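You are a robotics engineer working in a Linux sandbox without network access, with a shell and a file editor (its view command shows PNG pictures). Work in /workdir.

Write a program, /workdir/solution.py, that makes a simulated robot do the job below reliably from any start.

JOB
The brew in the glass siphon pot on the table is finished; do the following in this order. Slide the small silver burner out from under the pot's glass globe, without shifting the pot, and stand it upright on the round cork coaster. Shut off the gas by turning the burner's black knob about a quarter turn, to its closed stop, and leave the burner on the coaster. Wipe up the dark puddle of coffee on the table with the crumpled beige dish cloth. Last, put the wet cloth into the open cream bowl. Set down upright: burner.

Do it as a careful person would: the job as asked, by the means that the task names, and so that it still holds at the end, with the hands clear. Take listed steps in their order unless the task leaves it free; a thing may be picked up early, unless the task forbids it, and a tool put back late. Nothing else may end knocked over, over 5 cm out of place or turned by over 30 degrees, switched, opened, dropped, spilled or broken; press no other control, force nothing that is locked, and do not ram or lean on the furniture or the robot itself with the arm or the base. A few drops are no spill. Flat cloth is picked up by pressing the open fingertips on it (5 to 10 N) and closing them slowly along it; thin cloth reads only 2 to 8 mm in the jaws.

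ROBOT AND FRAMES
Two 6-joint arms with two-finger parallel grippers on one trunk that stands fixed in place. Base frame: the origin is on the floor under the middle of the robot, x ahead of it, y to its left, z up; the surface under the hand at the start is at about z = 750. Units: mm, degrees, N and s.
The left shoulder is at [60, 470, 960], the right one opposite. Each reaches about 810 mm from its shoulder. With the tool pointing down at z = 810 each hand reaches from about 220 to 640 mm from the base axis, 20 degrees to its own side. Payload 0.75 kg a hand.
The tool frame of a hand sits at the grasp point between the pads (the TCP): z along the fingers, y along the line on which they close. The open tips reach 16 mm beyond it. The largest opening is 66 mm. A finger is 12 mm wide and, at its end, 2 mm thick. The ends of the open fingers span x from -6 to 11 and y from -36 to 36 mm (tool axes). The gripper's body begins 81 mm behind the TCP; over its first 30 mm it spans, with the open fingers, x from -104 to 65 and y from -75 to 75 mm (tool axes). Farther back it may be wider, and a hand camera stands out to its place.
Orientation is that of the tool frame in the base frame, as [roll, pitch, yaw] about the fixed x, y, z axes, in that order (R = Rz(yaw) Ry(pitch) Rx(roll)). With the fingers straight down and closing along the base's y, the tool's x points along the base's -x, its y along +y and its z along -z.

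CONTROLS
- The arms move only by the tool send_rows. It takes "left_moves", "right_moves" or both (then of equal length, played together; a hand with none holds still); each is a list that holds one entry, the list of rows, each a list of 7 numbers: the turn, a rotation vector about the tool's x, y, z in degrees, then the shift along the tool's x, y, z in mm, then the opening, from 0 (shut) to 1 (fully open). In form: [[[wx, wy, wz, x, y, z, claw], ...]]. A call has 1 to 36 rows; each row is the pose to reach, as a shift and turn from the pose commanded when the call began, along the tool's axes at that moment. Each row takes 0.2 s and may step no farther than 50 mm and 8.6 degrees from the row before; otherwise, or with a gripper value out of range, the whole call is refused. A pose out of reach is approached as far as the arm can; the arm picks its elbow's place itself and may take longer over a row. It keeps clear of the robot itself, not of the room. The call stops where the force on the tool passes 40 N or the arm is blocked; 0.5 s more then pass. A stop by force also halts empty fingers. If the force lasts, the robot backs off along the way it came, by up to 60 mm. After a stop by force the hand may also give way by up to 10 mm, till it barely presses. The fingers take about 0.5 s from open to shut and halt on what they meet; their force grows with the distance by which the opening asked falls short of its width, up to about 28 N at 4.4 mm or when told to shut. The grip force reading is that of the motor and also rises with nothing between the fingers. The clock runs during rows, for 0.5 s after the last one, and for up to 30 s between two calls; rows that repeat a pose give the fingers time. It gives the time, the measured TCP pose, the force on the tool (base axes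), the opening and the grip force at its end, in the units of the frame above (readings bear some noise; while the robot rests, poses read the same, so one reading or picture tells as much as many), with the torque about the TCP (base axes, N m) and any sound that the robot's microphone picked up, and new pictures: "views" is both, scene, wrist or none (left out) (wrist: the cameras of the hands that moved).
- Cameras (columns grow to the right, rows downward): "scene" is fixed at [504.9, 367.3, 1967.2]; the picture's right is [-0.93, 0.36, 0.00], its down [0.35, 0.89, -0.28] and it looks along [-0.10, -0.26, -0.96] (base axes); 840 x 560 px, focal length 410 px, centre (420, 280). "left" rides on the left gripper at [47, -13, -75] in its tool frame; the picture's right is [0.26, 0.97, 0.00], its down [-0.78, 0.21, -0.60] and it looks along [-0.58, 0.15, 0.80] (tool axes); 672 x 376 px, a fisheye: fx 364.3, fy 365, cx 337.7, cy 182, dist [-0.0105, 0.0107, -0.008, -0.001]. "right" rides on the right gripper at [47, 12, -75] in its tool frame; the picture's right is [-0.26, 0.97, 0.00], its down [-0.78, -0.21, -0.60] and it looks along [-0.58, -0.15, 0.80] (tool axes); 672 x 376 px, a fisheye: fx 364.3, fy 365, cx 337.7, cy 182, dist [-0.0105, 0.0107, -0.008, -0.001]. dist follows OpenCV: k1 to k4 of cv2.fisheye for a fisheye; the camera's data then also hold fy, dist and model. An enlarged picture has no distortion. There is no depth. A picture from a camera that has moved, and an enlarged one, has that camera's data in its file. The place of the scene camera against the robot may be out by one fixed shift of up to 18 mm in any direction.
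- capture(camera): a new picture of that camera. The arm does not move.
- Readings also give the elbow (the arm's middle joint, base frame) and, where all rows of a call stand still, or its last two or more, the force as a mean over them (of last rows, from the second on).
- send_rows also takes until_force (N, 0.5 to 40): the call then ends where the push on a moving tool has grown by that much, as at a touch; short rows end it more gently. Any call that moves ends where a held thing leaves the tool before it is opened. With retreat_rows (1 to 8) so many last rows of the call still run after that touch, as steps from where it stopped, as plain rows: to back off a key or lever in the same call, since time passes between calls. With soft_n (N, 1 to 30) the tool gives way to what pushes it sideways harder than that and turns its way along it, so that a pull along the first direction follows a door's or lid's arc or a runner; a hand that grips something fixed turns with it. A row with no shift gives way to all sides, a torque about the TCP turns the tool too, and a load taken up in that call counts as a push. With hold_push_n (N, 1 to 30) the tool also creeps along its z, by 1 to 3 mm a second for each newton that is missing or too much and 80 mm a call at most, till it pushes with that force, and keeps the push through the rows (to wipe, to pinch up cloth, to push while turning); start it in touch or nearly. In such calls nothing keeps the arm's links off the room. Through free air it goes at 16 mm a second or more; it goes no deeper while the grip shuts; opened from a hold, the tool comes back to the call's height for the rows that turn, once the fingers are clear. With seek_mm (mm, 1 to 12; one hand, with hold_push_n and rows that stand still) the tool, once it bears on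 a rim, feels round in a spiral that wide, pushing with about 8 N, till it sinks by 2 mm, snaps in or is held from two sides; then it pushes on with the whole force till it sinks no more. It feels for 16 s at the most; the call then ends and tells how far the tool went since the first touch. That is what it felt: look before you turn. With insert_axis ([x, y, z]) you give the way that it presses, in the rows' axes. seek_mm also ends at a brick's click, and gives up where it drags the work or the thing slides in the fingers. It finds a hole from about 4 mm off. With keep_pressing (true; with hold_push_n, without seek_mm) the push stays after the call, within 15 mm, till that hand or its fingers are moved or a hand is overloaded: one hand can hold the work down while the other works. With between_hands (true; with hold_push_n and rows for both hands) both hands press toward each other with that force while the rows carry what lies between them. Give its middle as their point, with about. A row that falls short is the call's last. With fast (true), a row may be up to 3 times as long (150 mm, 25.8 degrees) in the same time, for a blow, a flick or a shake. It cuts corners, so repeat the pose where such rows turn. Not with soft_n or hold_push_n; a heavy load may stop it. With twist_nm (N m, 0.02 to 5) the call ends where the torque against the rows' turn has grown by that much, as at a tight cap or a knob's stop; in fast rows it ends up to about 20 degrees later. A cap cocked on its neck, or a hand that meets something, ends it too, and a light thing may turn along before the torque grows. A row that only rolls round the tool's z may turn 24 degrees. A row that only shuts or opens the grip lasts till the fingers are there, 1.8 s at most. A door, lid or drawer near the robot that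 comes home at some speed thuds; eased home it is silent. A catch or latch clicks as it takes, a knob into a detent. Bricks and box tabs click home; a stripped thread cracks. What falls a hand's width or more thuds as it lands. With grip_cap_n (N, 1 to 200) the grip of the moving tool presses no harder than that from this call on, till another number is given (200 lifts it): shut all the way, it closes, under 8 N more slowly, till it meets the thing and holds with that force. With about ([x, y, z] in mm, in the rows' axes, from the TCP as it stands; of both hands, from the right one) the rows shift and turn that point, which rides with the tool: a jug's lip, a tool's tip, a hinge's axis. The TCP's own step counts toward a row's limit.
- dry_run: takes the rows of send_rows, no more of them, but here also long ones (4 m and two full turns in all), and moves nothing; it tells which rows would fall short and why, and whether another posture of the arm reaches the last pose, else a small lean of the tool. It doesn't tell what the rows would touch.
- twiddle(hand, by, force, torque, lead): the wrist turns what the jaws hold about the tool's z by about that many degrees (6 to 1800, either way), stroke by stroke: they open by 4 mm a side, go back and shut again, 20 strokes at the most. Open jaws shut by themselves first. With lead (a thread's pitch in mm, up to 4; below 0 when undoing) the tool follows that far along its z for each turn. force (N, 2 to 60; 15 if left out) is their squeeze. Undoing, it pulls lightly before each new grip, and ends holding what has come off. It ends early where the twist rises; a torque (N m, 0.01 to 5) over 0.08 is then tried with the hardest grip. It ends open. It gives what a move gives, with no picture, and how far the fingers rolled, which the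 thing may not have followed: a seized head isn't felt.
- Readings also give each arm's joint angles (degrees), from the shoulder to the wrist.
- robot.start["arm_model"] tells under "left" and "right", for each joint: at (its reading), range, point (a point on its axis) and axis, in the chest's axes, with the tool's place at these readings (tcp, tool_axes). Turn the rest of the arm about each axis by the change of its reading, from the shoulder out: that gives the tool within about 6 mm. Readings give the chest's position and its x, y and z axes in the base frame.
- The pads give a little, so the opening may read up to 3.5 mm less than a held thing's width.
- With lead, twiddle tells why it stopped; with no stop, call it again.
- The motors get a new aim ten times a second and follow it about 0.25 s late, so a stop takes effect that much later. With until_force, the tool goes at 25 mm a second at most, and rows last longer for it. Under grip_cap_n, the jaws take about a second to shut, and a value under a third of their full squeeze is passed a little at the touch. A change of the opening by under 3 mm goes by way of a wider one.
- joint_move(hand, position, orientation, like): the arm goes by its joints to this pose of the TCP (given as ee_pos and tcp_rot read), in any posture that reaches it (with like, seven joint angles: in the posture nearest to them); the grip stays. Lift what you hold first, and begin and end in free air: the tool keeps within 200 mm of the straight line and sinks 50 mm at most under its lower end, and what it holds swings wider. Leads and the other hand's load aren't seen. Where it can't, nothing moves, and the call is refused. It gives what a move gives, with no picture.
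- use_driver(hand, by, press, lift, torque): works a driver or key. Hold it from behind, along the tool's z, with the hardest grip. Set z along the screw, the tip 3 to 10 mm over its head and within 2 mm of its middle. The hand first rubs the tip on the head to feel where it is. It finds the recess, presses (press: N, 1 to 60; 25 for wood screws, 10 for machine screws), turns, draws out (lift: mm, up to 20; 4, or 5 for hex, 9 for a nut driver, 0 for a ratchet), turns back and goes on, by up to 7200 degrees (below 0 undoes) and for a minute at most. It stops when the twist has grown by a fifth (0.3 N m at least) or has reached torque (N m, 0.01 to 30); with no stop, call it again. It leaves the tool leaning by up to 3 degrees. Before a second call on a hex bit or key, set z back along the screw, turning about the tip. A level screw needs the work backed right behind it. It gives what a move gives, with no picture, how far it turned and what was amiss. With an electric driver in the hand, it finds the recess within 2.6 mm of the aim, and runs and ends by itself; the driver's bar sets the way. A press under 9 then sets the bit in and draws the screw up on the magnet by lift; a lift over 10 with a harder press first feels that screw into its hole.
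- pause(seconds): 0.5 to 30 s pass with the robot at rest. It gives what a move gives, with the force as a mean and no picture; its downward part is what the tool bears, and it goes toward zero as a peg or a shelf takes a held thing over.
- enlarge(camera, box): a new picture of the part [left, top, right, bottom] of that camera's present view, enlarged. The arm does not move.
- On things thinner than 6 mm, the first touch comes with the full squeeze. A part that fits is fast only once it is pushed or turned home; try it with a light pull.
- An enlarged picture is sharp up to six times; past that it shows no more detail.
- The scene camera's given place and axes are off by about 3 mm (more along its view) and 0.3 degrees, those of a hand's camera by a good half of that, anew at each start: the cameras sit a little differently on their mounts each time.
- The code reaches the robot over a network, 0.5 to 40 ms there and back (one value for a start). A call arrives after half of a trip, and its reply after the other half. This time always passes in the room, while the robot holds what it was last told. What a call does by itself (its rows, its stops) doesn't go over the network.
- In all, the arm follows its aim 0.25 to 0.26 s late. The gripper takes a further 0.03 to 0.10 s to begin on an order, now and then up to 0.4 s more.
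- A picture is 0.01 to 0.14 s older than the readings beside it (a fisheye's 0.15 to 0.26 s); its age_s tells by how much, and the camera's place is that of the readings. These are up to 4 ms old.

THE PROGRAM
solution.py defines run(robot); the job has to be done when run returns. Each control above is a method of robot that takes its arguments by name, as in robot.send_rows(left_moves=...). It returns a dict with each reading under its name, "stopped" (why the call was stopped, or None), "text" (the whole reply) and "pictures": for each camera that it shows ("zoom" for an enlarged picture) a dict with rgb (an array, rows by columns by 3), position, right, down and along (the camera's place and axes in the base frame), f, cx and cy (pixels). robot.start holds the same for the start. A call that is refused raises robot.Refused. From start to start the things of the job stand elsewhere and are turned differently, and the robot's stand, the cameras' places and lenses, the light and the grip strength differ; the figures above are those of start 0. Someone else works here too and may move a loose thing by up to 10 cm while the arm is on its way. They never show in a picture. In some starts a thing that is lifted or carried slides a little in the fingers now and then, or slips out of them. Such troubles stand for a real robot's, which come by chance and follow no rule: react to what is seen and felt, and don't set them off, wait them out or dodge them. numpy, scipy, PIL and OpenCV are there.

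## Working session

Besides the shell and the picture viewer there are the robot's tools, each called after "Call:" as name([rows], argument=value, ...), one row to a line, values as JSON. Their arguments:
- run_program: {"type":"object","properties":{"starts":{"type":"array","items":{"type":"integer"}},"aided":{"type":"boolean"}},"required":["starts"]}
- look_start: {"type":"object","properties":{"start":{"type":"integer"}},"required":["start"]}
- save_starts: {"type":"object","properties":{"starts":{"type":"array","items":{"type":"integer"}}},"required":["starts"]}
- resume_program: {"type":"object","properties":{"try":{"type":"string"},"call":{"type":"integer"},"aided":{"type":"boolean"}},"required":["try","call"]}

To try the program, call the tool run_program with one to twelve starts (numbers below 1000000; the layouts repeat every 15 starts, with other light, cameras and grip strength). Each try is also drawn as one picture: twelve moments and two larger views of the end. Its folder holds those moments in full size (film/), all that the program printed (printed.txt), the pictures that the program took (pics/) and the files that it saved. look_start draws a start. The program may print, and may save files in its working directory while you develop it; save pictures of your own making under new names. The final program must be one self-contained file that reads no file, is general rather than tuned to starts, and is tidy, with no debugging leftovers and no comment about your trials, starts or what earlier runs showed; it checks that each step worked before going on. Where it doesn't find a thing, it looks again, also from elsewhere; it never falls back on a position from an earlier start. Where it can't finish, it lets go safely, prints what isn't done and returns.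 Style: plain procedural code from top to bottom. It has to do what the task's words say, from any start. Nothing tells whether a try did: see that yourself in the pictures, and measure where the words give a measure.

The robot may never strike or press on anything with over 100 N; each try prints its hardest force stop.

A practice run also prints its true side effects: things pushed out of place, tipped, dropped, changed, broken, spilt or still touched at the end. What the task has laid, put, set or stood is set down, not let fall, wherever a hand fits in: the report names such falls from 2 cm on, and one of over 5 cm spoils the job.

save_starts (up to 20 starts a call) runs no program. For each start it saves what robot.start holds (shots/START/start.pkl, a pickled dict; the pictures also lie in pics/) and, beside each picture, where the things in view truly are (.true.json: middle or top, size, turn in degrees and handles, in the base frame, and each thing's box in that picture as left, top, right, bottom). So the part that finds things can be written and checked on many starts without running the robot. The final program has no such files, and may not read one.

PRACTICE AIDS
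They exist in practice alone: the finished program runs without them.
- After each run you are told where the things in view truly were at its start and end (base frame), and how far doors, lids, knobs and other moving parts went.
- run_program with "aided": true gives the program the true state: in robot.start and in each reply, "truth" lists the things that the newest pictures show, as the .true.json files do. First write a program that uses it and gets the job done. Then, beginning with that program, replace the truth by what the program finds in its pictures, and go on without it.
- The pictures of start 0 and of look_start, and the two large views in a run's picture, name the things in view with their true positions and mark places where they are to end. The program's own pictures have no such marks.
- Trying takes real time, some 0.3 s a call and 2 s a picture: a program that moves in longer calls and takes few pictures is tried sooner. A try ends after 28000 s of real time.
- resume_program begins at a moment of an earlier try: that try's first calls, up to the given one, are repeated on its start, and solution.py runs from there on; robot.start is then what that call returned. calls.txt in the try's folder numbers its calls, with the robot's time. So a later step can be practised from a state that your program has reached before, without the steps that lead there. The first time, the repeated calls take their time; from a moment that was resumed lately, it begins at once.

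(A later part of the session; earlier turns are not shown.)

```bash
cd /workdir; sed -n 331,760p dev/job.py
```

```text
            burner = bodies[0]
        steer("left", *knob_pose(burner, 35, 0), 0.8, mm=15, rest=2)
        burner, angle = see_knob(burner)
        if angle is None:
            burner = None
            continue
        if aimed is not None and aimed < -8 and angle < 6:
            p, R = knob_pose(burner, 90, 0)
            steer("left", at_height(p, 880), R)
            steer("left", *KNOB_READY)
            return
        if aimed is not None and angle > max(aimed, 0) + 15:
            force = min(force + 3, 14)
        first, last = stroke_rolls(burner, min(max(angle, 0) + 18, 56))
        burner = turn_knob(burner, first, last, force)
        aimed = None if burner is None else angle - (last - first)
    raise GiveUp("the knob does not get to its stop")


def look_for_burner(job):
    locate_burner(job)
    return BURNER, job["burner"][0], turn(UP * job["burner"][1])


# ---------------------------------------------------------------- the cloth

CLOTH_HEIGHT = TABLE + 360


def left_to(place, z, **options):
    """Take the left hand, fingers down, to a height over a place. False if it was stopped."""
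    return steer("left", at_height(place, z), over(place), **options)


def carry_cloth(place, z, **options):
    return left_to(place, z, **{"mm": 22, **options}) and opening("left") > 1.5


def measure_offset(puddle):
    """How far the left arm's places lie from the scene camera's, from the puddle as both see it."""
    middle = puddle.mean(axis=0)
    for back, z in ((70, 860), (90, 900)):
        left_to(middle - back * level(heading_of(middle - SHOULDER["left"])), z, rest=2)
        shift, fit = patch_shift("left", puddle, dark, 45)
        if fit > 0.4:
            return shift
    return np.zeros(3)


def cloth_share(picture, bowl):
    """How much of the bowl's middle shows cloth."""
    places = grid_round(at_height(bowl, TABLE + 50), 45, 3.0)
    return (beige(picture, places) & (tints(picture, places)[0] < 1.12))[apart(places, bowl) < 45].mean()


def find_cloth(picture, job):
    """The bowl, and the patch of table that the cloth covers (None if it lies in the bowl)."""
    bowl = find_bowl(picture)
    if bowl is None or arm_cover(picture, grid_round(bowl, 35, 10.0)).any():
        return None
    patch = cloth_in(picture, [(bowl, BOWL_SHAPE), (job["pot"], POT_SHAPE), (job["coaster"], COASTER_SHAPE)])
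    if cloth_share(picture, bowl) > 0.5 and (patch is None or apart(patch, bowl).min() > 120):
        return bowl, None
    if patch is None or arm_cover(picture, patch[::7] + circle(12, 6)[:, None]).any():
        return None
    return bowl, patch


def look_for_cloth(job):
    job["bowl"], patch = search("cloth", lambda picture: find_cloth(picture, job), CLOTH_VIEWS)
    return patch


def pinch_cloth(place, start):
    """Press the open fingertips on the cloth, close them slowly and lift it."""
    touch_down("left", at_height(place, start), over(place), TABLE - 5, 5.0, 4.0)
    for grip in np.linspace(state["grip"]["left"], 0, 7)[1:]:
        set_grip("left", grip, 1, grip_cap_n=200)
    set_grip("left", 0.0, 3)
    return carry_cloth(place, 900, mm=15)


def pick_cloth(job):
    for _ in range(5):
        if pose("left")[0][2] < 970 or state["grip"]["left"] < 1:
            left_to(pose("left")[0], max(pose("left")[0][2], 1000), grip=1.0)
        patch = look_for_cloth(job)
        if job["offset"] is None:
            job["offset"] = measure_offset(job["puddle"])
        place = job["bowl"] if patch is None else patch[apart(patch, patch.mean(axis=0)).argmin()]
        place = place + job["offset"]
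        left_to(place, 930, grip=0.7 if patch is None else 1.0)
        if patch is not None:
            left_to(place, 850, rest=2)
            shift, fit = patch_shift("left", patch + job["offset"], beige, 120)
            if fit < 0.5 or np.linalg.norm(shift) > 35:
                continue
        if pinch_cloth(place, 800):
            return
    raise GiveUp("the cloth cannot be picked up")


def strokes_over(places, across):
    """A path back and forth over the places; `across` is the heading in which its lines follow each other."""
    u, v = level(across), level(across + 90)
    first, last = (places @ u).min(), (places @ u).max()
    path = []
    for k, row in enumerate(np.linspace(first - 8, last + 8, int(np.ceil((last - first + 16) / 15)) + 1)):
        along = places[np.abs(places @ u - row) < 16] @ v
        if len(along):
            path += [row * u + end * v for end in [along.min() - 16, along.max() + 16][::(-1) ** k]]
    return path


def wipe_over(places, across):
    """Press the cloth on the middle of the places, then rub over them all. False if the cloth is lost."""
    middle = places.mean(axis=0)
    R = over(middle)
    if not (carry_cloth(middle, max(pose("left")[0][2], 900)) and carry_cloth(middle, 810)):
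        return False
    z = touch_down("left", at_height(middle, 800), R, TABLE - 5, 5.0, 4.0) - 4
    set_grip("left", 0.0, 6)
    corners = [(at_height(corner, z), R) for corner in [middle] + strokes_over(places, across) + [middle]]
    poses = [step for a, b in zip(corners, corners[1:]) for step in line(a, b, 11.0)]
    for first in range(0, len(poses), 30):
        if not glide("left", poses[first:first + 30], free=False) or opening("left") < 1.5:
            return False
    return carry_cloth(middle, CLOTH_HEIGHT)


def look_at_site(job):
    """Hold the cloth aside and give what is left of the puddle; None if the cloth is lost on the way."""
    middle = job["puddle"].mean(axis=0)
    heading = heading_of(middle - SHOULDER["left"])
    for aside in (45, 65):
        if not carry_cloth(SHOULDER["left"] + 440 * level(heading + aside), CLOTH_HEIGHT, mm=30, rest=2):
            return None
        if not arm_cover(state["lens"]["scene"], middle + circle(90, 16)).any():
            break
    return stains_in(scene_zoom(middle, 130), job["puddle"])


def wipe_puddle(job):
    places, wipes = job["puddle"], 0
    for _ in range(8):
        if not 1.5 < opening("left") < 25:
            pick_cloth(job)
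        left_over = wipe_over(places + job["offset"], 90 * (wipes % 2)) and look_at_site(job)
        if left_over:
            wipes += 1
            wet, places = left_over
            if len(wet) < 10 and len(places) < 150 * wipes ** 2:
                return
    raise GiveUp("the puddle does not come off")


def lower_into_bowl(job):
    """Lower the cloth in a spiral, which draws its corners over the rim. False if it is lost before it is down."""
    if not carry_cloth(pose("left")[0], CLOTH_HEIGHT) or not carry_cloth(job["bowl"] + job["offset"], CLOTH_HEIGHT):
        return False
    stages = [(CLOTH_HEIGHT, 1000, 0), (1000, 920, 30), (920, 860, 24)]
    for _ in range(3):
        for top, bottom, radius in stages:
            middle = job["bowl"] + job["offset"]
            poses = [(at_height(middle + radius * min(1, 5 * s, 5 * (1 - s)) * level(540 * s), top + (bottom - top) * s), over(middle))
                     for s in np.linspace(0, 1, 25 if radius else 7)[1:]]
            if not glide("left", poses, rest=2) or opening("left") < 1.5:
                return False
            seen, score = bowl_in(scene_zoom(job["bowl"], 190), job["bowl"], 110, 2.0)
            if score > 0.12 and apart(seen, job["bowl"]) > 12:
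                job["bowl"] = seen
                if not (carry_cloth(middle, CLOTH_HEIGHT) and carry_cloth(seen + job["offset"], CLOTH_HEIGHT)):
                    return False
                break
        else:
            touch_down("left", at_height(middle, 845), over(middle), TABLE + 45, 12.0, 5.0)
            set_grip("left", 0.55, 4)
            return left_to(middle, 980, mm=15)
    return False


def cloth_to_bowl(job):
    for _ in range(4):
        if not 1.5 < opening("left") < 25:
            pick_cloth(job)
        if lower_into_bowl(job) and look_for_cloth(job) is None:
            return
    raise GiveUp("the cloth does not get into the bowl")


# ---------------------------------------------------------------- the job

def survey():
    """Move the arms aside and find the things."""
    calibrated = {hand: calibrate_camera(hand) for hand in SHOULDER}
    park_left(20)
    park_right()
    for hand in SHOULDER:
        if not calibrated[hand]:
            calibrate_camera(hand)
    pot, yaw = search("pot", find_pot, POT_VIEWS)
    return {"pot": pot, "pot yaw": yaw, "burner": (pot, yaw), "offset": None,
            "coaster": search("coaster", find_coaster, POT_VIEWS)}


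def let_go():
    """Put down whatever a hand still holds, and raise both hands."""
    for hand in SHOULDER:
        p, R = pose(hand)
        if state["grip"][hand] == 0 and opening(hand) > 1.5 and (hand == "right" or R[2, 2] < -0.8):
            touch_down(hand, p, R, TABLE + (60 if hand == "right" else 20), 3.0 if hand == "right" else 15.0, 4.0)
        state["loaded"][hand] = False
        set_grip(hand, 1.0, 4)
        if pose(hand)[0][2] < 930:
            p = pose(hand)[0] - 70 * at_height(R[:, 2], 0)
            steer(hand, p + 15 * UP, R, mm=15)
            steer(hand, at_height(p, 950), R)


def run(robot):
    begin(robot)
    to_do = ["burner onto the coaster", "gas shut off", "puddle wiped up", "cloth into the bowl"]
    try:
        job = survey()
        burner_to_coaster(job, 8, 10)
        to_do.pop(0)
        shut_gas(job)
        park_left(-80)
        locate_burner(job)
        burner_to_coaster(job, 14, 180)
        to_do.pop(0)
        others = [job["pot"], job["coaster"]]
        job["puddle"] = search("puddle", lambda picture: puddle_in(picture, others), CLOTH_VIEWS)
        wipe_puddle(job)
        to_do.pop(0)
        cloth_to_bowl(job)
        print("The job is done.")
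    except (GiveUp, robot.Refused) as trouble:
        print("Stopping: %s. Not done: %s." % (trouble, "; ".join(to_do)))
        try:
            let_go()
        except (GiveUp, robot.Refused) as trouble:
            print("The hands could not be drawn clear: %s." % trouble)
```

```bash
cd /workdir; cat dev/scene.py; cat dev/dbg.py dev/log.py
```

```text
# ---------------------------------------------------------------- the table from above

WORK_MIDDLE, WORK_HALF = np.array([470.0, 230.0, TABLE]), np.array([330.0, 640.0])
COASTER_RADIUS, COASTER_TOP = 50.0, TABLE + 6
BOWL_RADIUS, BOWL_RIM = 75.0, TABLE + 68
CHAMBER_RADIUS, CHAMBER_RIM = 44.0, TABLE + 355
BOWL_SHAPE = [(68, 79), (43, 69), (15, 51)]
POT_SHAPE = [(10, 85)] + [(height, 62) for height in range(40, 370, 30)]
COASTER_SHAPE = [(10, 58), (50, 45), (85, 25)]


def grid_round(middle, half, mm):
    xs, ys = (np.arange(-h, h + 0.01, mm) for h in np.broadcast_to(half, 2))
    return np.stack(np.meshgrid(xs, ys, [0.0], indexing="ij"), axis=-1)[:, :, 0] + middle


def circle(radius, count=48):
    return radius * np.array([level(a) for a in np.arange(count) * 360 / count])


def disc(pixels):
    return cv2.getStructuringElement(cv2.MORPH_ELLIPSE, (int(pixels) | 1,) * 2)


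def colours_at(picture, places):
    return sample(cv2.GaussianBlur(picture["rgb"].astype(np.float32), (0, 0), 0.8), project(picture, places))


def table_colour(picture):
    places = grid_round(WORK_MIDDLE, WORK_HALF, 6.0)
    rgb = colours_at(picture, places)[in_view(picture, project(picture, places))]
    wood = rgb[(rgb[:, 2] < 0.45 * rgb[:, 0]) & (rgb[:, 0] > 50)]
    return np.median(wood if len(wood) > 20 else rgb, axis=0) if len(rgb) else np.ones(3)


def capture(camera):
    picture = call("capture", camera=camera)["pictures"][camera]
    picture["table"] = state["table", camera] = table_colour(picture)
    return picture


def scene_zoom(middle, radius):
    return dict(close_up("scene", ball(middle, radius)), table=state["table", "scene"])


def tints(picture, places):
    """Brightness and paleness (both 1 for the bare table) and blueness (1 for grey) at these places."""
    table = picture["table"]
    r, g, b = np.moveaxis(np.maximum(colours_at(picture, places), 1), -1, 0)
    return r / table[0], g / r * table[0] / table[1], b / g


def edges_of(picture, place, mm):
    """The picture's edge maps, blurred by about mm at that place."""
    if ("edges", mm) not in picture:
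        picture["edges", mm] = edge_maps(picture, max(0.8, mm * picture["f"] / np.linalg.norm(place - picture["position"])))
    return picture["edges", mm]


def curve_scores(picture, points, tangents, places, mm):
    """How well a curve in space lies on edges, when it is put at each of the places."""
    middle = places.reshape(-1, 3).mean(axis=0)
    along = project(picture, middle + points + tangents) - project(picture, middle + points)
    return edge_score(edges_of(picture, middle, mm), project(picture, places[..., None, :] + points), along[:, ::-1] * [1, -1])


def ring_scores(picture, radius, places, mm):
    return curve_scores(picture, circle(radius), np.cross(UP, circle(1.0)), places, mm)


def best_of(places, scores):
    return places.reshape(-1, 3)[scores.argmax()], float(scores.max())


def share_within(mask, mm, inner, outer):
    """The share of a mask in the ring round each of its cells."""
    distance = np.linalg.norm(grid_round(np.zeros(3), outer // mm * mm, mm), axis=-1)
    ring = ((distance >= inner) & (distance <= outer)).astype(np.float32)
    return cv2.filter2D(mask.astype(np.float32), -1, ring / ring.sum(), borderType=cv2.BORDER_REPLICATE)


def coaster_in(picture, middle, half, mm, inner=0.0):
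    """The coaster's middle and a score; with `inner`, only the cork outside of that radius has to show."""
    places = grid_round(at_height(middle, COASTER_TOP), np.add(half, 50), mm)
    bright, pale, blue = tints(picture, places)
    cork = (bright > 0.45) & (bright < 1.3) & (pale > 1.07) & (pale < 1.3) & (blue > 0.5) & (blue < 0.78)
    colour = share_within(cork, mm, inner, COASTER_RADIUS - 1) - share_within(cork, mm, COASTER_RADIUS + 4, COASTER_RADIUS + 14)
    likely = colour > 0.6 * colour.max()
    if not likely.any():
        return middle, 0.0
    return best_of(places[likely], colour[likely] * ring_scores(picture, COASTER_RADIUS, places[likely], 0.5 * mm + 0.5))


def bowl_in(picture, middle, half, mm):
    places = grid_round(at_height(middle, BOWL_RIM), np.add(half, 80), mm)
    bright, pale, blue = tints(picture, places)
    cream = (bright > 0.8) & (pale > 1.38) & (blue > 0.7) & (blue < 0.9)
    colour = share_within(cream, mm, BOWL_RADIUS - 7, BOWL_RADIUS) - share_within(cream, mm, BOWL_RADIUS + 3, BOWL_RADIUS + 12)
    likely = colour > 0.5 * colour.max()
    if not likely.any():
        return middle, 0.0
    return best_of(places[likely], np.sqrt(colour[likely]) * ring_scores(picture, BOWL_RADIUS, places[likely], 0.5 * mm + 0.5))


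def chamber_in(picture):
    """The pot's axis, from the rim of its glass chamber with the dark grounds under it."""
    places = grid_round(WORK_MIDDLE, WORK_HALF, 3.0)
    dark = share_within(tints(picture, places + 235 * UP)[0] < 0.55, 3.0, 0, 24) > 0.6
    blue = tints(picture, places + (CHAMBER_RIM - TABLE) * UP)[2].clip(0, 1)
    rim = share_within(blue, 3.0, CHAMBER_RADIUS - 2.5, CHAMBER_RADIUS + 0.5) - share_within(blue, 3.0, CHAMBER_RADIUS + 5, CHAMBER_RADIUS + 9)
    likely = dark & (rim > 0.03)
    if not likely.any():
        return WORK_MIDDLE, 0.0
    scores = ring_scores(picture, CHAMBER_RADIUS + 1, places[likely] + (CHAMBER_RIM - TABLE) * UP, 1.5)
    return best_of(places[likely], scores * np.sqrt(rim[likely]))


def blobs(mask):
    count, labels = cv2.connectedComponents(mask.astype(np.uint8))
    return sorted((labels == k for k in range(1, count)), key=lambda blob: -blob.sum())


def filled(mask):
    contours = cv2.findContours(mask.astype(np.uint8), cv2.RETR_EXTERNAL, cv2.CHAIN_APPROX_SIMPLE)[0]
    return cv2.drawContours(np.zeros(mask.shape, np.uint8), contours, -1, 1, -1) > 0


def opened(mask, pixels):
    return cv2.morphologyEx(mask.astype(np.uint8), cv2.MORPH_OPEN, disc(pixels)) > 0


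def grown(mask, pixels):
    return cv2.dilate(mask.astype(np.uint8), disc(pixels)) > 0


def beige(picture, places):
    bright, pale, blue = tints(picture, places)
    return (bright > 0.3) & (pale > 1.24 + 0.5 * np.maximum(bright - 1.05, 0)) & (pale < 1.43) & (blue > 0.6) & (blue < 0.86)


def round_cover(picture, places, axis, shape):
    """Which of the places a round thing hides from the camera; its shape is a list of (height, radius)."""
    covered = np.zeros(places.shape[:-1], bool)
    sight = picture["position"] - places
    for height, radius in shape:
        covered |= apart(places + sight * (TABLE + height - places[..., 2:]) / sight[..., 2:], axis) < radius
    return covered


def arm_cover(picture, places):
    """Which of the places the arms may hide from the scene camera."""
    mask = np.zeros(picture["rgb"].shape[:2], np.uint8)
    for hand in SHOULDER:
        p, R, points, _ = forward(hand, reading(hand, "joint angles"))
        body = p - 105 * R[:, 2]
        for a, b, radius in ((points[1] - 130 * UP, points[1], 75), (points[1], points[2], 70), (points[2], points[4], 42),
                             (points[4], body, 45), (body, p, 45), (body - 55 * R[:, 1], body + 55 * R[:, 1], 32),
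                             (body - 80 * R[:, 0], body + 40 * R[:, 0], 35)):
            for point in np.linspace(a, b, 12):
                pixels = radius * picture["f"] / ((point - picture["position"]) @ camera_axes(picture)[2])
                cv2.circle(mask, [int(v) for v in project(picture, point)], int(pixels), 1, -1)
    uv = project(picture, places)
    return sample(mask, uv.reshape(len(uv), -1, 2)).reshape(uv.shape[:-1]) > 0


def cloth_in(picture, things):
    """Places on a 3 mm grid that the cloth covers beside the round things [(axis, shape), ...], or None."""
    places = grid_round(WORK_MIDDLE + 10 * UP, WORK_HALF, 3.0)
    free = in_view(picture, project(picture, places)) & ~arm_cover(picture, places)
    for axis, shape in things:
        free &= ~round_cover(picture, places, axis, shape)
    mask = cv2.morphologyEx(opened(beige(picture, places) & free, 3).astype(np.uint8), cv2.MORPH_CLOSE, disc(5))
    pale = tints(picture, places)[1]
    for blob in blobs(opened(filled(mask), 7)):
        inside, outside = blob & ~grown(~blob, 5), grown(blob, 7) & ~grown(blob, 3) & free
        if blob.sum() * 9 > 2500 and apart(places[blob].mean(axis=0), SHOULDER["left"]) < 680 and outside.any():
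            # The lamp's glare has the cloth's colour too, but no clear edge.
            if np.median(pale[blob & ~inside]) - np.percentile(pale[outside], 35) > 0.14:
                return places[blob]
    return None


def dark(picture, places):
    """Where the table's colour is blotted out, also under the lamp's glare."""
    bright = tints(picture, places)[0]
    rgb, table = colours_at(picture, places) ** 2.2, picture["table"] ** 2.2
    return (bright < 0.55) | (rgb[..., 0] - rgb[..., 2] < 0.25 * (table[0] - table[2]))


def puddle_in(picture, others):
    """Places on a 3 mm grid that the puddle covers: a dark patch with bare table round it."""
    places = grid_round(WORK_MIDDLE, WORK_HALF, 3.0)
    bright, pale, blue = tints(picture, places)
    hidden = arm_cover(picture, places)
    found = []
    for blob in blobs(opened(filled(opened(dark(picture, places), 3)), 5)):
        middle = places[blob].mean(axis=0)
        if 800 < blob.sum() * 9 < 15000 and apart(others, middle).min() > 110 and apart(middle, SHOULDER["left"]) < 650:
            rim = grown(blob, 11) & ~grown(blob, 5)
            bare = np.mean((bright[rim] > 0.6) & (blue[rim] < 0.86))
            found.append((bare * np.mean((blue[blob] < 1.0) & (bright[blob] < 0.55) & ~hidden[blob]), places[blob]))
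    score, patch = max(found, key=lambda f: f[0], default=(0, None))
    return patch if score > 0.3 else None


def stains_in(picture, puddle):
    """Places on a 1 mm grid round the puddle's site: those with standing coffee, and all that are stained."""
    middle = puddle.mean(axis=0)
    places = grid_round(middle, apart(puddle, middle).max() + 70, 1.0)
    green = np.clip(colours_at(picture, places)[..., 1] * 120 / picture["table"][1], 0, 255).astype(np.uint8)
    green = cv2.morphologyEx(cv2.medianBlur(green, 3), cv2.MORPH_CLOSE, disc(5))
    share = cv2.GaussianBlur(green.astype(np.float32), (0, 0), 1.0) / cv2.morphologyEx(green, cv2.MORPH_CLOSE, disc(45)).clip(1)
    near = (apart(places, middle) < apart(puddle, middle).max() + 35) & ~arm_cover(picture, places)
    wet = opened(((share < 0.8) | (green < 55)) & near, 3)
    return places[wet], places[opened((share < 0.95) & near, 3) | wet]


def burner_in(picture, place, yaw, half, swing=30):
    """The upright burner within half mm of that place and swing degrees of that yaw: its foot, its yaw and a score."""
    for half, mm, blur, swing, step in ((half, 1.5, 1.3, swing, 6.0), (2.0, 0.5, 0.7, 4.5, 1.5)):
        places, found = grid_round(place, half, mm), []
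        for yaw in yaw + np.arange(-swing, swing + 0.1, step):
            R = turn(UP * yaw)
            edge = outline(picture, [(BURNER, place, R)], 2.5 * line_of_sight(picture, [(BURNER, place, R)])[1])
            if edge is None:
                return place, yaw, 0.0
            uv = project(picture, places[..., None, :] + edge[0] @ R.T)
            found.append((*best_of(places, edge_score(edges_of(picture, place, blur), uv, edge[2])), yaw))
        place, score, yaw = max(found, key=lambda f: f[1])
    return place, wrap(yaw), score


def foot_line(picture, axis, yaw):
    """What shows of the pot's U-shaped foot, from the axis, and its normals; at yaw 0 the foot opens along -x."""
    bend = [50 * level(a) + [25.5, 0, 0] for a in np.arange(-90, 91, 3)]
    points = [(x, -50, 0) for x in np.arange(-36, 24, 2.5)] + bend + [(x, 50, 0) for x in np.arange(21.5, -37, -2.5)]
    points = (np.array(points) + 4.2 * UP) @ turn(UP * yaw).T
    normals = np.cross(np.gradient(points, axis=0), UP) / 2.55
    sight = picture["position"] - axis - points
    seen = np.ones(len(points), bool)
    for z, radius in ((35, 36), (120, 46), (140, 49), (160, 44), (240, 44), (275, 44), (310, 44), (345, 44)):
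        seen &= np.linalg.norm((points + sight * z / sight[:, 2:])[:, :2], axis=1) > radius + 4
    return points[seen], normals[seen]


def foot_in(picture, axis):
    """The pot's axis at the table, its yaw and a score, from the grey sheen along its chrome foot."""
    yaws = np.arange(-180, 180, 4.0)
    for half, mm, blur in ((9, 1.5, 1.8), (3, 0.3, 1.0)):
        field = grid_round(axis + 4.2 * UP, 100, 0.5)
        grey = cv2.GaussianBlur(np.clip(tints(picture, field)[2], 0.5, 0.9).astype(np.float32), (0, 0), 2 * blur)
        places, found = grid_round(axis, half, mm).reshape(-1, 3), []
        for yaw in yaws:
            points, normals = foot_line(picture, axis, yaw)
            on, left, right = (sample(grey, (places[:, None] + points + k * normals - field[0, 0])[..., 1::-1] * 2 + 0.5)
                               for k in (0, -5, 5))
            found.append((*best_of(places, (on - (left + right) / 2 - 0.04).sum(axis=1) / np.sqrt(len(points) + 1)), yaw))
        axis, score, yaw = max(found, key=lambda f: f[1])
        yaws = yaw + np.arange(-6, 6.1, 0.5)
    return axis, yaw, score


def patch_shift(hand, patch, shows, reach):
    """How far the hand's camera sees a patch (on a 3 mm grid) from where it is given, and how well it fits there."""
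    picture = capture(hand)
    middle = patch.mean(axis=0)
    places = grid_round(middle, 300, 3.0)
    uv = project(picture, places)
    seen = in_view(picture, uv) & (sample(finger_mask(picture, hand), uv) == 0)
    votes = np.where(seen, np.where(shows(picture, places), 1, -1), 0)
    cells = np.round((patch - places[0, 0])[::2, :2] / 3).astype(int)
    shifts = grid_round(np.zeros(3), reach, 3.0).reshape(-1, 3)
    at = (cells + np.round(shifts[:, None, :2] / 3).astype(int)).clip(0, len(places) - 1)
    scores = votes[at[..., 0], at[..., 1]].sum(axis=1)
    return shifts[scores >= scores.max() - 2].mean(axis=0), scores.max() / max(np.abs(votes[tuple(at[scores.argmax()].T)]).sum(), 50)


def knob_angle(picture, burner):
    """The knob's turn from its closed stop, where the blade on its face stands upright, and a score."""
    _, p, R = burner
    places = p + (grid_round(np.zeros(3), 1.5, 0.25)[..., [0, 2, 1]] + [0, 47.5, 39]) @ R.T
    angles, scores = np.arange(-30, 150, 1.5), []
    for angle in angles:
        Q = R @ turn([0, angle, 0])
        points = np.array([(x, 0, z) for x in (-1.0, 0.0, 1.0) for z in np.linspace(-6.5, 6.5, 20)]) @ Q.T
        scores.append(curve_scores(picture, points, Q[:, 2], places, 0.25).max())
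    return angles[np.argmax(scores)], max(scores)
import pickle
np.set_printoptions(precision=1, suppress=True, linewidth=200)
def show(hand,tag=''):
    r=state['reading']; p,R=pose(hand); pa,Ra=state['aim'][hand]
    print(tag,'t',r['t'],hand,p,'aim-p',pa-p,turn_vector(Ra@R.T),'F',r[hand+'_wrist_force'],'op',r[hand+'_opening'],r[hand+'_grip_force'],'q',reading(hand,'joint angles')[JOINTS],r['stopped'])
def dump(name,obj):
    pickle.dump(obj,open(name+'.pkl','wb'))
def truth(name):
    for t in state['reading'].get('truth',[]):
        if t['name']==name: return t
def overlay(z,bodies,hidden=None,gain=None):
    im=z['rgb'].astype(np.float32); im=np.clip(im*200/np.percentile(im.max(2),90),0,255).astype(np.uint8)
    e=outline(z,bodies,6,hidden)
    if e is not None:
        for u in project(z,placed(bodies,e[0],e[1])): cv2.circle(im,(int(u[0]),int(u[1])),1,(0,255,0),-1)
    return np.ascontiguousarray(im[::-1,::-1])
def sheet(ims,cols,size,name='pics/a.png'):
    ims=[cv2.resize(i,size,interpolation=cv2.INTER_AREA) for i in ims]
    while len(ims)%cols: ims.append(ims[0]*0)
    cv2.imwrite(name,np.vstack([np.hstack(ims[i:i+cols]) for i in range(0,len(ims),cols)])[:,:,::-1])
def snap(name,X,r=70,cam='scene'):
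    z=close_up(cam,ball(np.array(X,float),r)); im=z['rgb'] if cam=='scene' else z['rgb'][::-1,::-1]; cv2.imwrite(name+'.png',im[:,:,::-1]); dump(name,z)
def shot(name,cam):
    z=call('capture',camera=cam)['pictures'][cam]; im=z['rgb'] if cam=='scene' else z['rgb'][::-1,::-1]; cv2.imwrite(name+'.png',im[:,:,::-1]); dump(name,z)

# ---- development wrappers
import functools,time as _time
_LOG=open('log.txt','w')
def _fmt(v,d=0):
    if isinstance(v,dict): return '{..}' if ('rgb' in v or len(v)>9 or d>0 or 'cap' in v) else '{'+' '.join(f'{k}:{_fmt(x,d+1)}' for k,x in v.items())+'}'
    if isinstance(v,np.ndarray):
        if v.shape==(3,3): return 'R'+str(turn_vector(v).round(1))
        return str(v.round(1)) if v.size<=7 else f'<{v.shape} mean {v.reshape(-1,v.shape[-1]).mean(0).round(0) if v.ndim==2 and v.shape[-1]==3 and len(v) else ""}>'
    if isinstance(v,(list,tuple)): return '('+' '.join(_fmt(x,d+1) for x in v[:4])+')'
    if isinstance(v,(float,np.floating)): return f'{v:.2f}'
    return 'f' if callable(v) else str(v)
def log(*a): print(f"{state['reading']['t']:6.1f}",*a,file=_LOG,flush=True)
def _wrap(name,args=True):
    f=globals()[name]
    @functools.wraps(f)
    def g(*a,**k):
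        t0=_time.process_time(); r=f(*a,**k); dt=_time.process_time()-t0
        log(name,_fmt(a) if args else '','->',_fmt(r),f'[{dt:.1f}s]' if dt>1.5 else ''); return r
    globals()[name]=g
for _n in 'calibrate_camera chamber_in foot_in coaster_in bowl_in cloth_in puddle_in stains_in burner_in patch_shift knob_angle cloth_share grasp_burner slide_out bring_aside bring_over_coaster stroke_rolls turn_knob measure_offset pinch_cloth wipe_over lower_into_bowl'.split(): _wrap(_n,False)
for _n in 'touch_down park_left'.split(): _wrap(_n)
_match=match; _N=[0]
def match(z,bodies,reach,hidden=None,yaws=(0,)):
    b,q=_match(z,bodies,reach,hidden,yaws); _N[0]+=1
    dump(f'see{_N[0]}',dict(z=z,b=b,b0=bodies,hid=hidden,q=q,reach=reach,yaws=yaws))
    log('match',_N[0],'reach',reach,'q %.2f'%q,b[0][1].round(1),turn_vector(b[0][2]).round(1),'moved',(b[0][1]-bodies[0][1]).round(1)); return b,q
_steer=steer
def steer(hand,p,R,*a,**k):
    r=_steer(hand,p,R,*a,**k); log('  steer',hand[0],np.round(p),'err',(pose(hand)[0]-p).round(1),'F',np.round(reading(hand,'wrist_force')),'op',opening(hand),'j5 %.0f'%reading(hand,'joint angles')[5],'L',state['learnt'][hand][:,1:3].ravel().round(1),'' if r else 'STOP'); return r
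_call=call
def call(name,**a):
    r=_call(name,**a)
    if 'out of reach' in r.get('text',''): log('SHORT',[l for l in r['text'].splitlines() if 'out of reach' in l])
    if r.get('stopped'): log('STOPPED',name,r['stopped'])
    if 'sound' in r.get('text','').lower() or 'thud' in r.get('text','').lower(): log('SOUND',[l for l in r['text'].splitlines() if 'sound' in l.lower() or 'thud' in l.lower()])
    if name=='joint_move': log('  swing',a['hand'][0],np.round(a['position']),'q',reading(a['hand'],'joint angles')[JOINTS].round())
    if name in('enlarge','capture'): state['npic']=state.get('npic',0)+1; log('    pic',state['npic'],name,a['camera'])
    return r
_sg=set_grip
def set_grip(hand,g,*a,**k):
    r=_sg(hand,g,*a,**k); log('  grip',hand[0],'%.2f'%g,'op',opening(hand),reading(hand,'grip_force'),pose(hand)[0].round(1)); return r
```

```bash
cd /workdir; cat dev/vis.py; ls runs; ls runs/020*
```

```text
# ---------------------------------------------------------------- cameras

def camera_axes(picture):
    return Rotation.from_matrix(np.array([picture["right"], picture["down"], picture["along"]], float)).as_matrix()


def project(picture, points):
    d = (np.asarray(points, float) - picture["position"]) @ camera_axes(picture).T
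    centre = np.array([picture["cx"], picture["cy"]])
    if picture.get("model") != "fisheye":
        return centre + picture["f"] * d[..., :2] / np.maximum(d[..., 2:], 1e-3)
    r = np.linalg.norm(d[..., :2], axis=-1, keepdims=True) + 1e-9
    angle = np.arctan2(r, d[..., 2:])
    bent = angle * (1 + sum(k * angle ** (2 * i + 2) for i, k in enumerate(picture["dist"])))
    return centre + d[..., :2] / r * bent * [picture["f"], picture["fy"]]


def softened(picture, sigma):
    """Colours with the exposure evened out and the shadows lifted, for finding edges."""
    rgb = picture["rgb"].astype(np.float32)
    rgb *= 160.0 / max(np.percentile(rgb.max(axis=2), 90), 20.0)
    return cv2.GaussianBlur(np.sqrt(rgb + 10), (0, 0), sigma)


def sample(image, uv):
    uv = np.asarray(uv, np.float32) - 0.5
    flat = uv.reshape(len(uv), -1, 2)
    values = cv2.remap(image, flat[..., 0], flat[..., 1], cv2.INTER_LINEAR, borderMode=cv2.BORDER_REPLICATE)
    return values.reshape(uv.shape[:-1] + image.shape[2:])


def nearest_edges(image, uv, normals, reach):
    """The strongest edge along each normal, and its strength."""
    steps = np.arange(-reach - 1, reach + 1.1)
    across = uv[:, None] + normals[:, None] * steps[:, None]
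    sideways = normals[:, None, ::-1] * [1, -1]
    values = np.mean([sample(image, across + k * sideways) for k in (-4, -2, 0, 2, 4)], axis=0)
    slope, steps = np.linalg.norm(values[:, 2:] - values[:, :-2], axis=-1), steps[1:-1]
    best = np.argmax(np.sqrt(slope) * np.exp(-0.5 * (steps / reach) ** 2), axis=1).clip(1, len(steps) - 2)
    a, b, c = (slope[np.arange(len(best)), best + k] for k in (-1, 0, 1))
    offset = steps[best] + np.clip(0.5 * (a - c) / np.minimum(a - 2 * b + c, -1e-6), -1, 1)
    return uv + normals * offset[:, None], b


def edge_maps(picture, sigma, hidden=None):
    """For twelve directions, how clearly each pixel lies on an edge with that normal; one pixel of border."""
    image = softened(picture, sigma)
    gx, gy = (cv2.Sobel(image, -1, *order) * sigma / 8 for order in ((1, 0), (0, 1)))
    xx, xy, yy = (gx * gx).sum(axis=2), (gx * gy).sum(axis=2), (gy * gy).sum(axis=2)
    maps = []
    for a in np.arange(12) * np.pi / 12:
        across = np.maximum(xx * np.cos(a) ** 2 + xy * np.sin(2 * a) + yy * np.sin(a) ** 2, 0)
        clear = np.sqrt(across) - 2 * np.sqrt(np.maximum(xx + yy - across, 0))
        maps.append(np.sqrt(np.clip(clear - 0.03, 0, 0.6)))
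    maps = np.array(maps, np.float32)
    if hidden is not None:
        maps[:, hidden > 0] = maps.mean()
    return np.pad(maps, ((0, 0), (1, 1), (1, 1)), constant_values=maps.mean())


def edge_score(maps, uv, normals):
    """Mean edge evidence at outline points uv[..., n, 2]."""
    which = np.round(np.arctan2(normals[..., 1], normals[..., 0]) / np.pi * 12).astype(int) % 12
    at = (uv + 1).astype(int)
    return maps[which, at[..., 1].clip(0, maps.shape[1] - 1), at[..., 0].clip(0, maps.shape[2] - 1)].mean(axis=-1)


def in_view(picture, uv, margin=4):
    height, width = picture["rgb"].shape[:2]
    return (uv > margin).all(axis=-1) & (uv < [width - margin, height - margin]).all(axis=-1)


def present_view(camera):
    """The camera's data as it stands now, without a new picture."""
    view = dict(state["lens"][camera])
    if camera != "scene":
        (p0, R0), (p, R) = state["first pose"][camera], pose(camera)
        view["position"] = p + R @ (R0.T @ (view["position"] - p0) + state["mount"][camera])
        view["right"], view["down"], view["along"] = camera_axes(view) @ R0 @ R.T
    return view


def close_up(camera, points):
    """An enlarged picture that covers these points, as far as the camera sees them."""
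    view = present_view(camera)
    height, width = view["rgb"].shape[:2]
    uv = project(view, points)
    size = np.clip(np.ptp(uv, axis=0), 90, [width, height])
    corner = np.clip((uv.min(axis=0) + uv.max(axis=0) - size) / 2, 0, [width, height] - size)
    picture = call("enlarge", camera=camera, box=[int(v) for v in np.r_[corner, corner + size]])["pictures"]["zoom"]
    if camera != "scene":
        picture["position"] = view["position"]
    return picture


def ball(centre, radius):
    corners = np.stack(np.meshgrid(*[[-1, 0, 1]] * 3), axis=-1).reshape(-1, 3)
    return centre + radius * corners / np.maximum(np.linalg.norm(corners, axis=1), 1)[:, None]


# A finger's corners in the tool frame, y counted outward from its pad.
FINGER = np.array([(-1.5, 0, 16.2), (8.25, 0, 16.2), (8.25, 2.2, 16.2), (-1.5, 2.2, 16.2), (-16, 4, -25), (13.3, 14.2, -10),
                   (-27, 7, -52), (-24, 26, -45), (19, 5, -35), (19, 24, -35), (29, 7, -48), (29, 27, -46)])


def fingers(hand):
    """The corners of both fingers in the base frame."""
    p, R = pose(hand)
    half = opening(hand) / 2
    return [((FINGER + [0, half, 0]) * [1, side, 1]) @ R.T + p for side in (1, -1)]


def finger_mask(picture, hand):
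    mask = np.zeros(picture["rgb"].shape[:2], np.uint8)
    for corners in fingers(hand):
        points = np.concatenate([corners[:4].mean(axis=0) * (1 - s) + corners * s for s in (0.5, 0.75, 1.0)])
        points = points[(points - picture["position"]) @ camera_axes(picture)[2] > 12]
        cv2.fillConvexPoly(mask, cv2.convexHull(project(picture, points).astype(np.int32)), 1)
    return cv2.dilate(mask, np.ones((13, 13), np.uint8))


def calibrate_camera(hand):
    """Find where the hand's camera sits on its mount, from the edges of the open fingers."""
    ends = np.array([[corners[a] + (corners[b] - corners[a]) * (s + d) for d in (0, 0.01)] for corners in fingers(hand)
                     for a, b, shares in ((0, 4, np.linspace(0.03, 0.9, 30)), (0, 1, np.linspace(0.15, 0.85, 14)),
                                          (2, 5, np.linspace(0.05, 0.9, 22))) for s in shares])
    picture = close_up(hand, np.concatenate([ball(end, 5) for end in ends[::4, 0]]))
    along = np.diff(project(picture, ends), axis=1)[:, 0]
    normals = along[:, ::-1] * [1, -1] / np.linalg.norm(along, axis=1)[:, None]
    grid = np.stack(np.meshgrid(*[np.arange(-6, 6.1, 0.6)] * 3), axis=-1).reshape(-1, 3)
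    shift = grid[edge_score(edge_maps(picture, 2.0), project(picture, ends[:, 0] - grid[:, None]), normals).argmax()]
    image = softened(picture, 1.0)
    for reach in (6, 4, 3):
        seen, strength = nearest_edges(image, project(picture, ends[:, 0] - shift), normals, reach)
        fit = least_squares(lambda x: ((project(picture, ends[:, 0] - x) - seen) * normals).sum(axis=1)
                            * np.minimum(strength, 1), shift, loss="cauchy", f_scale=reach / 4)
        shift = fit.x
    if np.mean((np.abs(fit.fun) < 1.5) & (strength > 0.4)) < 0.6:
        return False
    state["mount"][hand] = state["mount"][hand] + pose(hand)[1].T @ shift
    return True


# ---------------------------------------------------------------- the burner and the pot in a hand's camera

# Round parts as (origin, axis, [(height, radius), ...]), from the middle of the burner's foot; the knob points along y.
BURNER = {
    "ring": ((0, 0, 0), 2, [(2.0, 41.5), (5.5, 41.5)]),
    "body": ((0, 0, 0), 2, [(5.5, 40.2), (16, 39.4), (27, 36.3), (36.7, 31.5)]),
    "cap": ((0, 0, 0), 2, [(36.7, 31.5), (44, 27.6), (49.5, 22), (52.3, 17)]),
    "stem": ((0, 0, 0), 2, [(51, 5.2), (73, 5.2)]),
    "head": ((0, 0, 0), 2, [(72, 8), (74.7, 13), (78.3, 13), (80.7, 11.5)]),
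    "knob": ((0, 0, 39), 1, [(30.6, 7.8), (41.5, 7.9), (43, 6.8)]),
    "igniter": ((0, -33.3, 0), 2, [(40.2, 5.9), (49, 5.9), (49.8, 5.2)]),
    "socket": ((0, -33.3, 0), 2, [(20, 7.5), (40.2, 7.5)]),
}
POT = {
    "globe": ((0, 0, 0), 2, [(137.6 + 47.7 * np.sin(a), 47.7 * np.cos(a)) for a in np.radians(np.linspace(-88, 20, 19))]),
}
# The heights of a part between which its outline is a real edge.
REAL_EDGE = {"ring": (0, 3), "body": (8, 34), "globe": (0, 150), "socket": (24, 39)}


def part_vertices(part):
    origin, axis, profile = part
    angles = np.arange(48) * np.pi / 24
    h, r = np.repeat(np.array(profile, float), 48, axis=0).T
    a, b = r * np.tile(np.cos(angles), len(profile)), r * np.tile(np.sin(angles), len(profile))
    return np.column_stack([a, b, h] if axis == 2 else [a, h, b]) + origin


def within_part(part, points, margin):
    origin, axis, profile = part
    d = points - origin
    h = d[..., axis]
    radius = np.interp(h, *np.array(profile, float).T, left=-1, right=-1)
    return (radius > 0) & ((d ** 2).sum(axis=-1) - h ** 2 < (radius + margin) ** 2)


def outline(picture, bodies, spacing, hidden=None):
    """Points on the visible outlines of bodies [(parts, place, axes), ...]: in their body, its index, normals, part."""
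    found = []
    for index, (parts, p, R) in enumerate(bodies):
        for name, part in parts.items():
            vertices = part_vertices(part)
            uv = project(picture, vertices @ R.T + p)
            hull = ConvexHull(uv).vertices
            hull = np.r_[hull, hull[0]]
            run = np.r_[0, np.cumsum(np.linalg.norm(np.diff(uv[hull], axis=0), axis=1))]
            marks = np.arange(0, min(run[-1], 4000), spacing)
            i = np.searchsorted(run, marks, "right") - 1
            share = ((marks - run[i]) / (run[i + 1] - run[i]))[:, None]
            points = vertices[hull[i]] * (1 - share) + vertices[hull[i + 1]] * share
            along = uv[hull[i + 1]] - uv[hull[i]]
            normals = along[:, ::-1] * [1, -1] / np.linalg.norm(along, axis=1)[:, None]
            world = points @ R.T + p
            sight = picture["position"] - world
            sight /= np.linalg.norm(sight, axis=1)[:, None]
            rays = world[:, None] + sight[:, None] * np.r_[0:10:1.0, 10:130:3.0][:, None]
            low, high = REAL_EDGE.get(name, (-1e3, 1e3))
            keep = in_view(picture, project(picture, world)) & (points[:, 2] > low) & (points[:, 2] < high)
            for other_parts, other_p, other_R in bodies:
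                for other, shape in other_parts.items():
                    if other != name:
                        margin = -0.4 if (name, other) == ("cap", "body") else 0.3
                        keep &= ~within_part(shape, (rays - other_p) @ other_R, margin).any(axis=1)
            if hidden is not None:
                keep &= sample(hidden, project(picture, world)[:, None])[:, 0] == 0
            found += [(x, index, n, name) for x, n in zip(points[keep], normals[keep])]
    if len(found) < 30:
        return None
    return [np.array(column) for column in zip(*found)]


def placed(bodies, points, index):
    return np.einsum("nij,nj->ni", np.array([b[2] for b in bodies])[index], points) + np.array([b[1] for b in bodies])[index]


def nudged(bodies, x):
    """All bodies turned by x[:3] and shifted by x[3:6]; the pot also slides on the table by x[6:8]."""
    pivot, Q = bodies[0][1] + bodies[0][2] @ [0, 0, 55], turn(x[:3])
    result = []
    for k, (parts, p, R) in enumerate(bodies):
        if k and len(x) > 6:
            p = p + R @ [x[6], x[7], 0]
        result.append((parts, pivot + Q @ (p - pivot) + x[3:6], Q @ R))
    return result


def line_of_sight(picture, bodies):
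    """Direction from the camera to the burner, and pixels per mm there."""
    sight = bodies[0][1] + bodies[0][2] @ [0, 0, 55] - picture["position"]
    return sight / np.linalg.norm(sight), picture["f"] / (sight @ camera_axes(picture)[2])


def rough_match(picture, maps, bodies, reach, step, rolls, depths, yaws):
    """Try shifts of up to reach mm with each roll, depth and yaw: [(score, bodies), ...], the best first."""
    sight, scale = line_of_sight(picture, bodies)
    grid = np.arange(-reach, reach + 0.01, step)
    shifts = np.stack(np.meshgrid(grid, grid), axis=-1).reshape(-1, 2)
    axes = camera_axes(picture)[:2]
    results = []
    for yaw in yaws:
        turned = nudged(bodies, np.r_[bodies[0][2][:, 2] * yaw, 0, 0, 0])
        edge = outline(picture, turned, 3.0 * scale)
        if edge is None:
            continue
        points, index, normals, _ = edge
        for roll in rolls:
            for depth in depths:
                trial = nudged(turned, np.r_[sight * roll, sight * depth])
                pixels = line_of_sight(picture, trial)[1]
                score = edge_score(maps, project(picture, placed(trial, points, index)) + shifts[:, None] * pixels, normals)
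                results.append((score.max(), nudged(trial, np.r_[0, 0, 0, shifts[score.argmax()] @ axes])))
    return sorted(results, key=lambda r: -r[0])


def fine_match(picture, image, bodies, upright, hidden, reaches=(2.0, 1.5, 1.2, 1.0, 0.8)):
    """Pull the outline onto the edges. Gives the bodies and the share of the burner's outline that lies on an edge."""
    scale = line_of_sight(picture, bodies)[1]
    for step, reach in enumerate(reaches):
        edge = outline(picture, bodies, 1.2 * scale, hidden)
        if edge is None:
            return bodies, 0.0
        points, index, normals, names = edge
        seen, strength = nearest_edges(image, project(picture, placed(bodies, points, index)), normals,
                                       max(2, round(reach * scale)))
        weight = np.minimum(strength / 0.8, 1) * np.where(index == 0, 1.0, 0.6)

        def misses(x):
            moved = nudged(bodies, x)
            off = ((project(picture, placed(moved, points, index)) - seen) * normals).sum(axis=1) / scale
            off = np.sign(off) * reach / 4 * np.sqrt(np.log1p((off * 4 / reach) ** 2))
            return np.r_[off * weight, 0.1 * np.degrees(moved[0][2][:, 2] - upright), 0.02 * x[:6], 0.3 * x[6:]]

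        size = 8 if len(bodies) > 1 and step >= 2 else 6
        bodies = nudged(bodies, least_squares(misses, np.zeros(size), max_nfev=12).x)
    telling = np.isin(names, ["cap", "knob", "head", "stem", "igniter"])
    uv = project(picture, placed(bodies, points, index))
    seen, strength = nearest_edges(image, uv, normals, max(4, round(2.5 * scale)))
    on_edge = (np.linalg.norm(seen - uv, axis=1) < max(1.0, 0.45 * scale)) & (strength > 0.25)
    return bodies, float(on_edge[telling].mean()) if telling.sum() > 20 else 0.0


def match(picture, bodies, reach, hidden=None, yaws=(0,)):
    """Find the bodies within about reach mm of where they are expected."""
    upright, scale = bodies[0][2][:, 2], line_of_sight(picture, bodies)[1]
    maps = edge_maps(picture, max(1.5, 0.7 * scale), hidden)
    depths = np.arange(-(reach // 10), reach // 10 + 1) * 9.0
    first = rough_match(picture, maps, bodies, reach, 1.5, (-6, -3, 0, 3, 6), depths, yaws)[:6]
    second = [rough_match(picture, maps, b, 2.1, 0.7, (-1.5, 0, 1.5), (-4, 0, 4), (-4, 0, 4))[:1] for _, b in first]
    image = softened(picture, 1.0)
    fits = [fine_match(picture, image, b, upright, hidden) for _, b in sorted(sum(second, []), key=lambda r: -r[0])[:3]]
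    return max(fits, key=lambda fit: fit[1], default=(bodies, 0.0))

002_start0
003_start0
004_start0
005_start21
005_start5
007_start0
008_start0
009_start0
010_start0
010_start1
010_start10
010_start11
010_start2
010_start3
010_start4
010_start5
010_start6
010_start7
010_start8
010_start9
011_start24
012_start13
012_start20
012_start29
013_start0
014_start1
014_start2
014_start3
015_start3
016_start3
017_start11
018_start3
019_start11
019_start3
020_start11
020_start13
020_start5
020_start8
runs/020_start11:
calls.txt
film
film.png
log.txt
pics
printed.txt
see1.pkl
see10.pkl
see11.pkl
see12.pkl
see13.pkl
see14.pkl
see15.pkl
see16.pkl
see17.pkl
see2.pkl
see3.pkl
see4.pkl
see5.pkl
see6.pkl
see7.pkl
see8.pkl
see9.pkl
solution.py

runs/020_start13:
calls.txt
film
film.png
log.txt
pics
printed.txt
see1.pkl
see10.pkl
see11.pkl
see12.pkl
see2.pkl
see3.pkl
see4.pkl
see5.pkl
see6.pkl
see7.pkl
see8.pkl
see9.pkl
solution.py

runs/020_start5:
calls.txt
film
film.png
log.txt
pics
printed.txt
see1.pkl
see10.pkl
see11.pkl
see12.pkl
see13.pkl
see14.pkl
see15.pkl
see16.pkl
see17.pkl
see2.pkl
see3.pkl
see4.pkl
see5.pkl
see6.pkl
see7.pkl
see8.pkl
see9.pkl
solution.py

runs/020_start8:
calls.txt
film
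film.png
log.txt
pics
printed.txt
see1.pkl
see10.pkl
see11.pkl
see12.pkl
see13.pkl
see14.pkl
see15.pkl
see16.pkl
see17.pkl
see18.pkl
see19.pkl
see2.pkl
see20.pkl
see21.pkl
see3.pkl
see4.pkl
see5.pkl
see6.pkl
see7.pkl
see8.pkl
see9.pkl
solution.py
```

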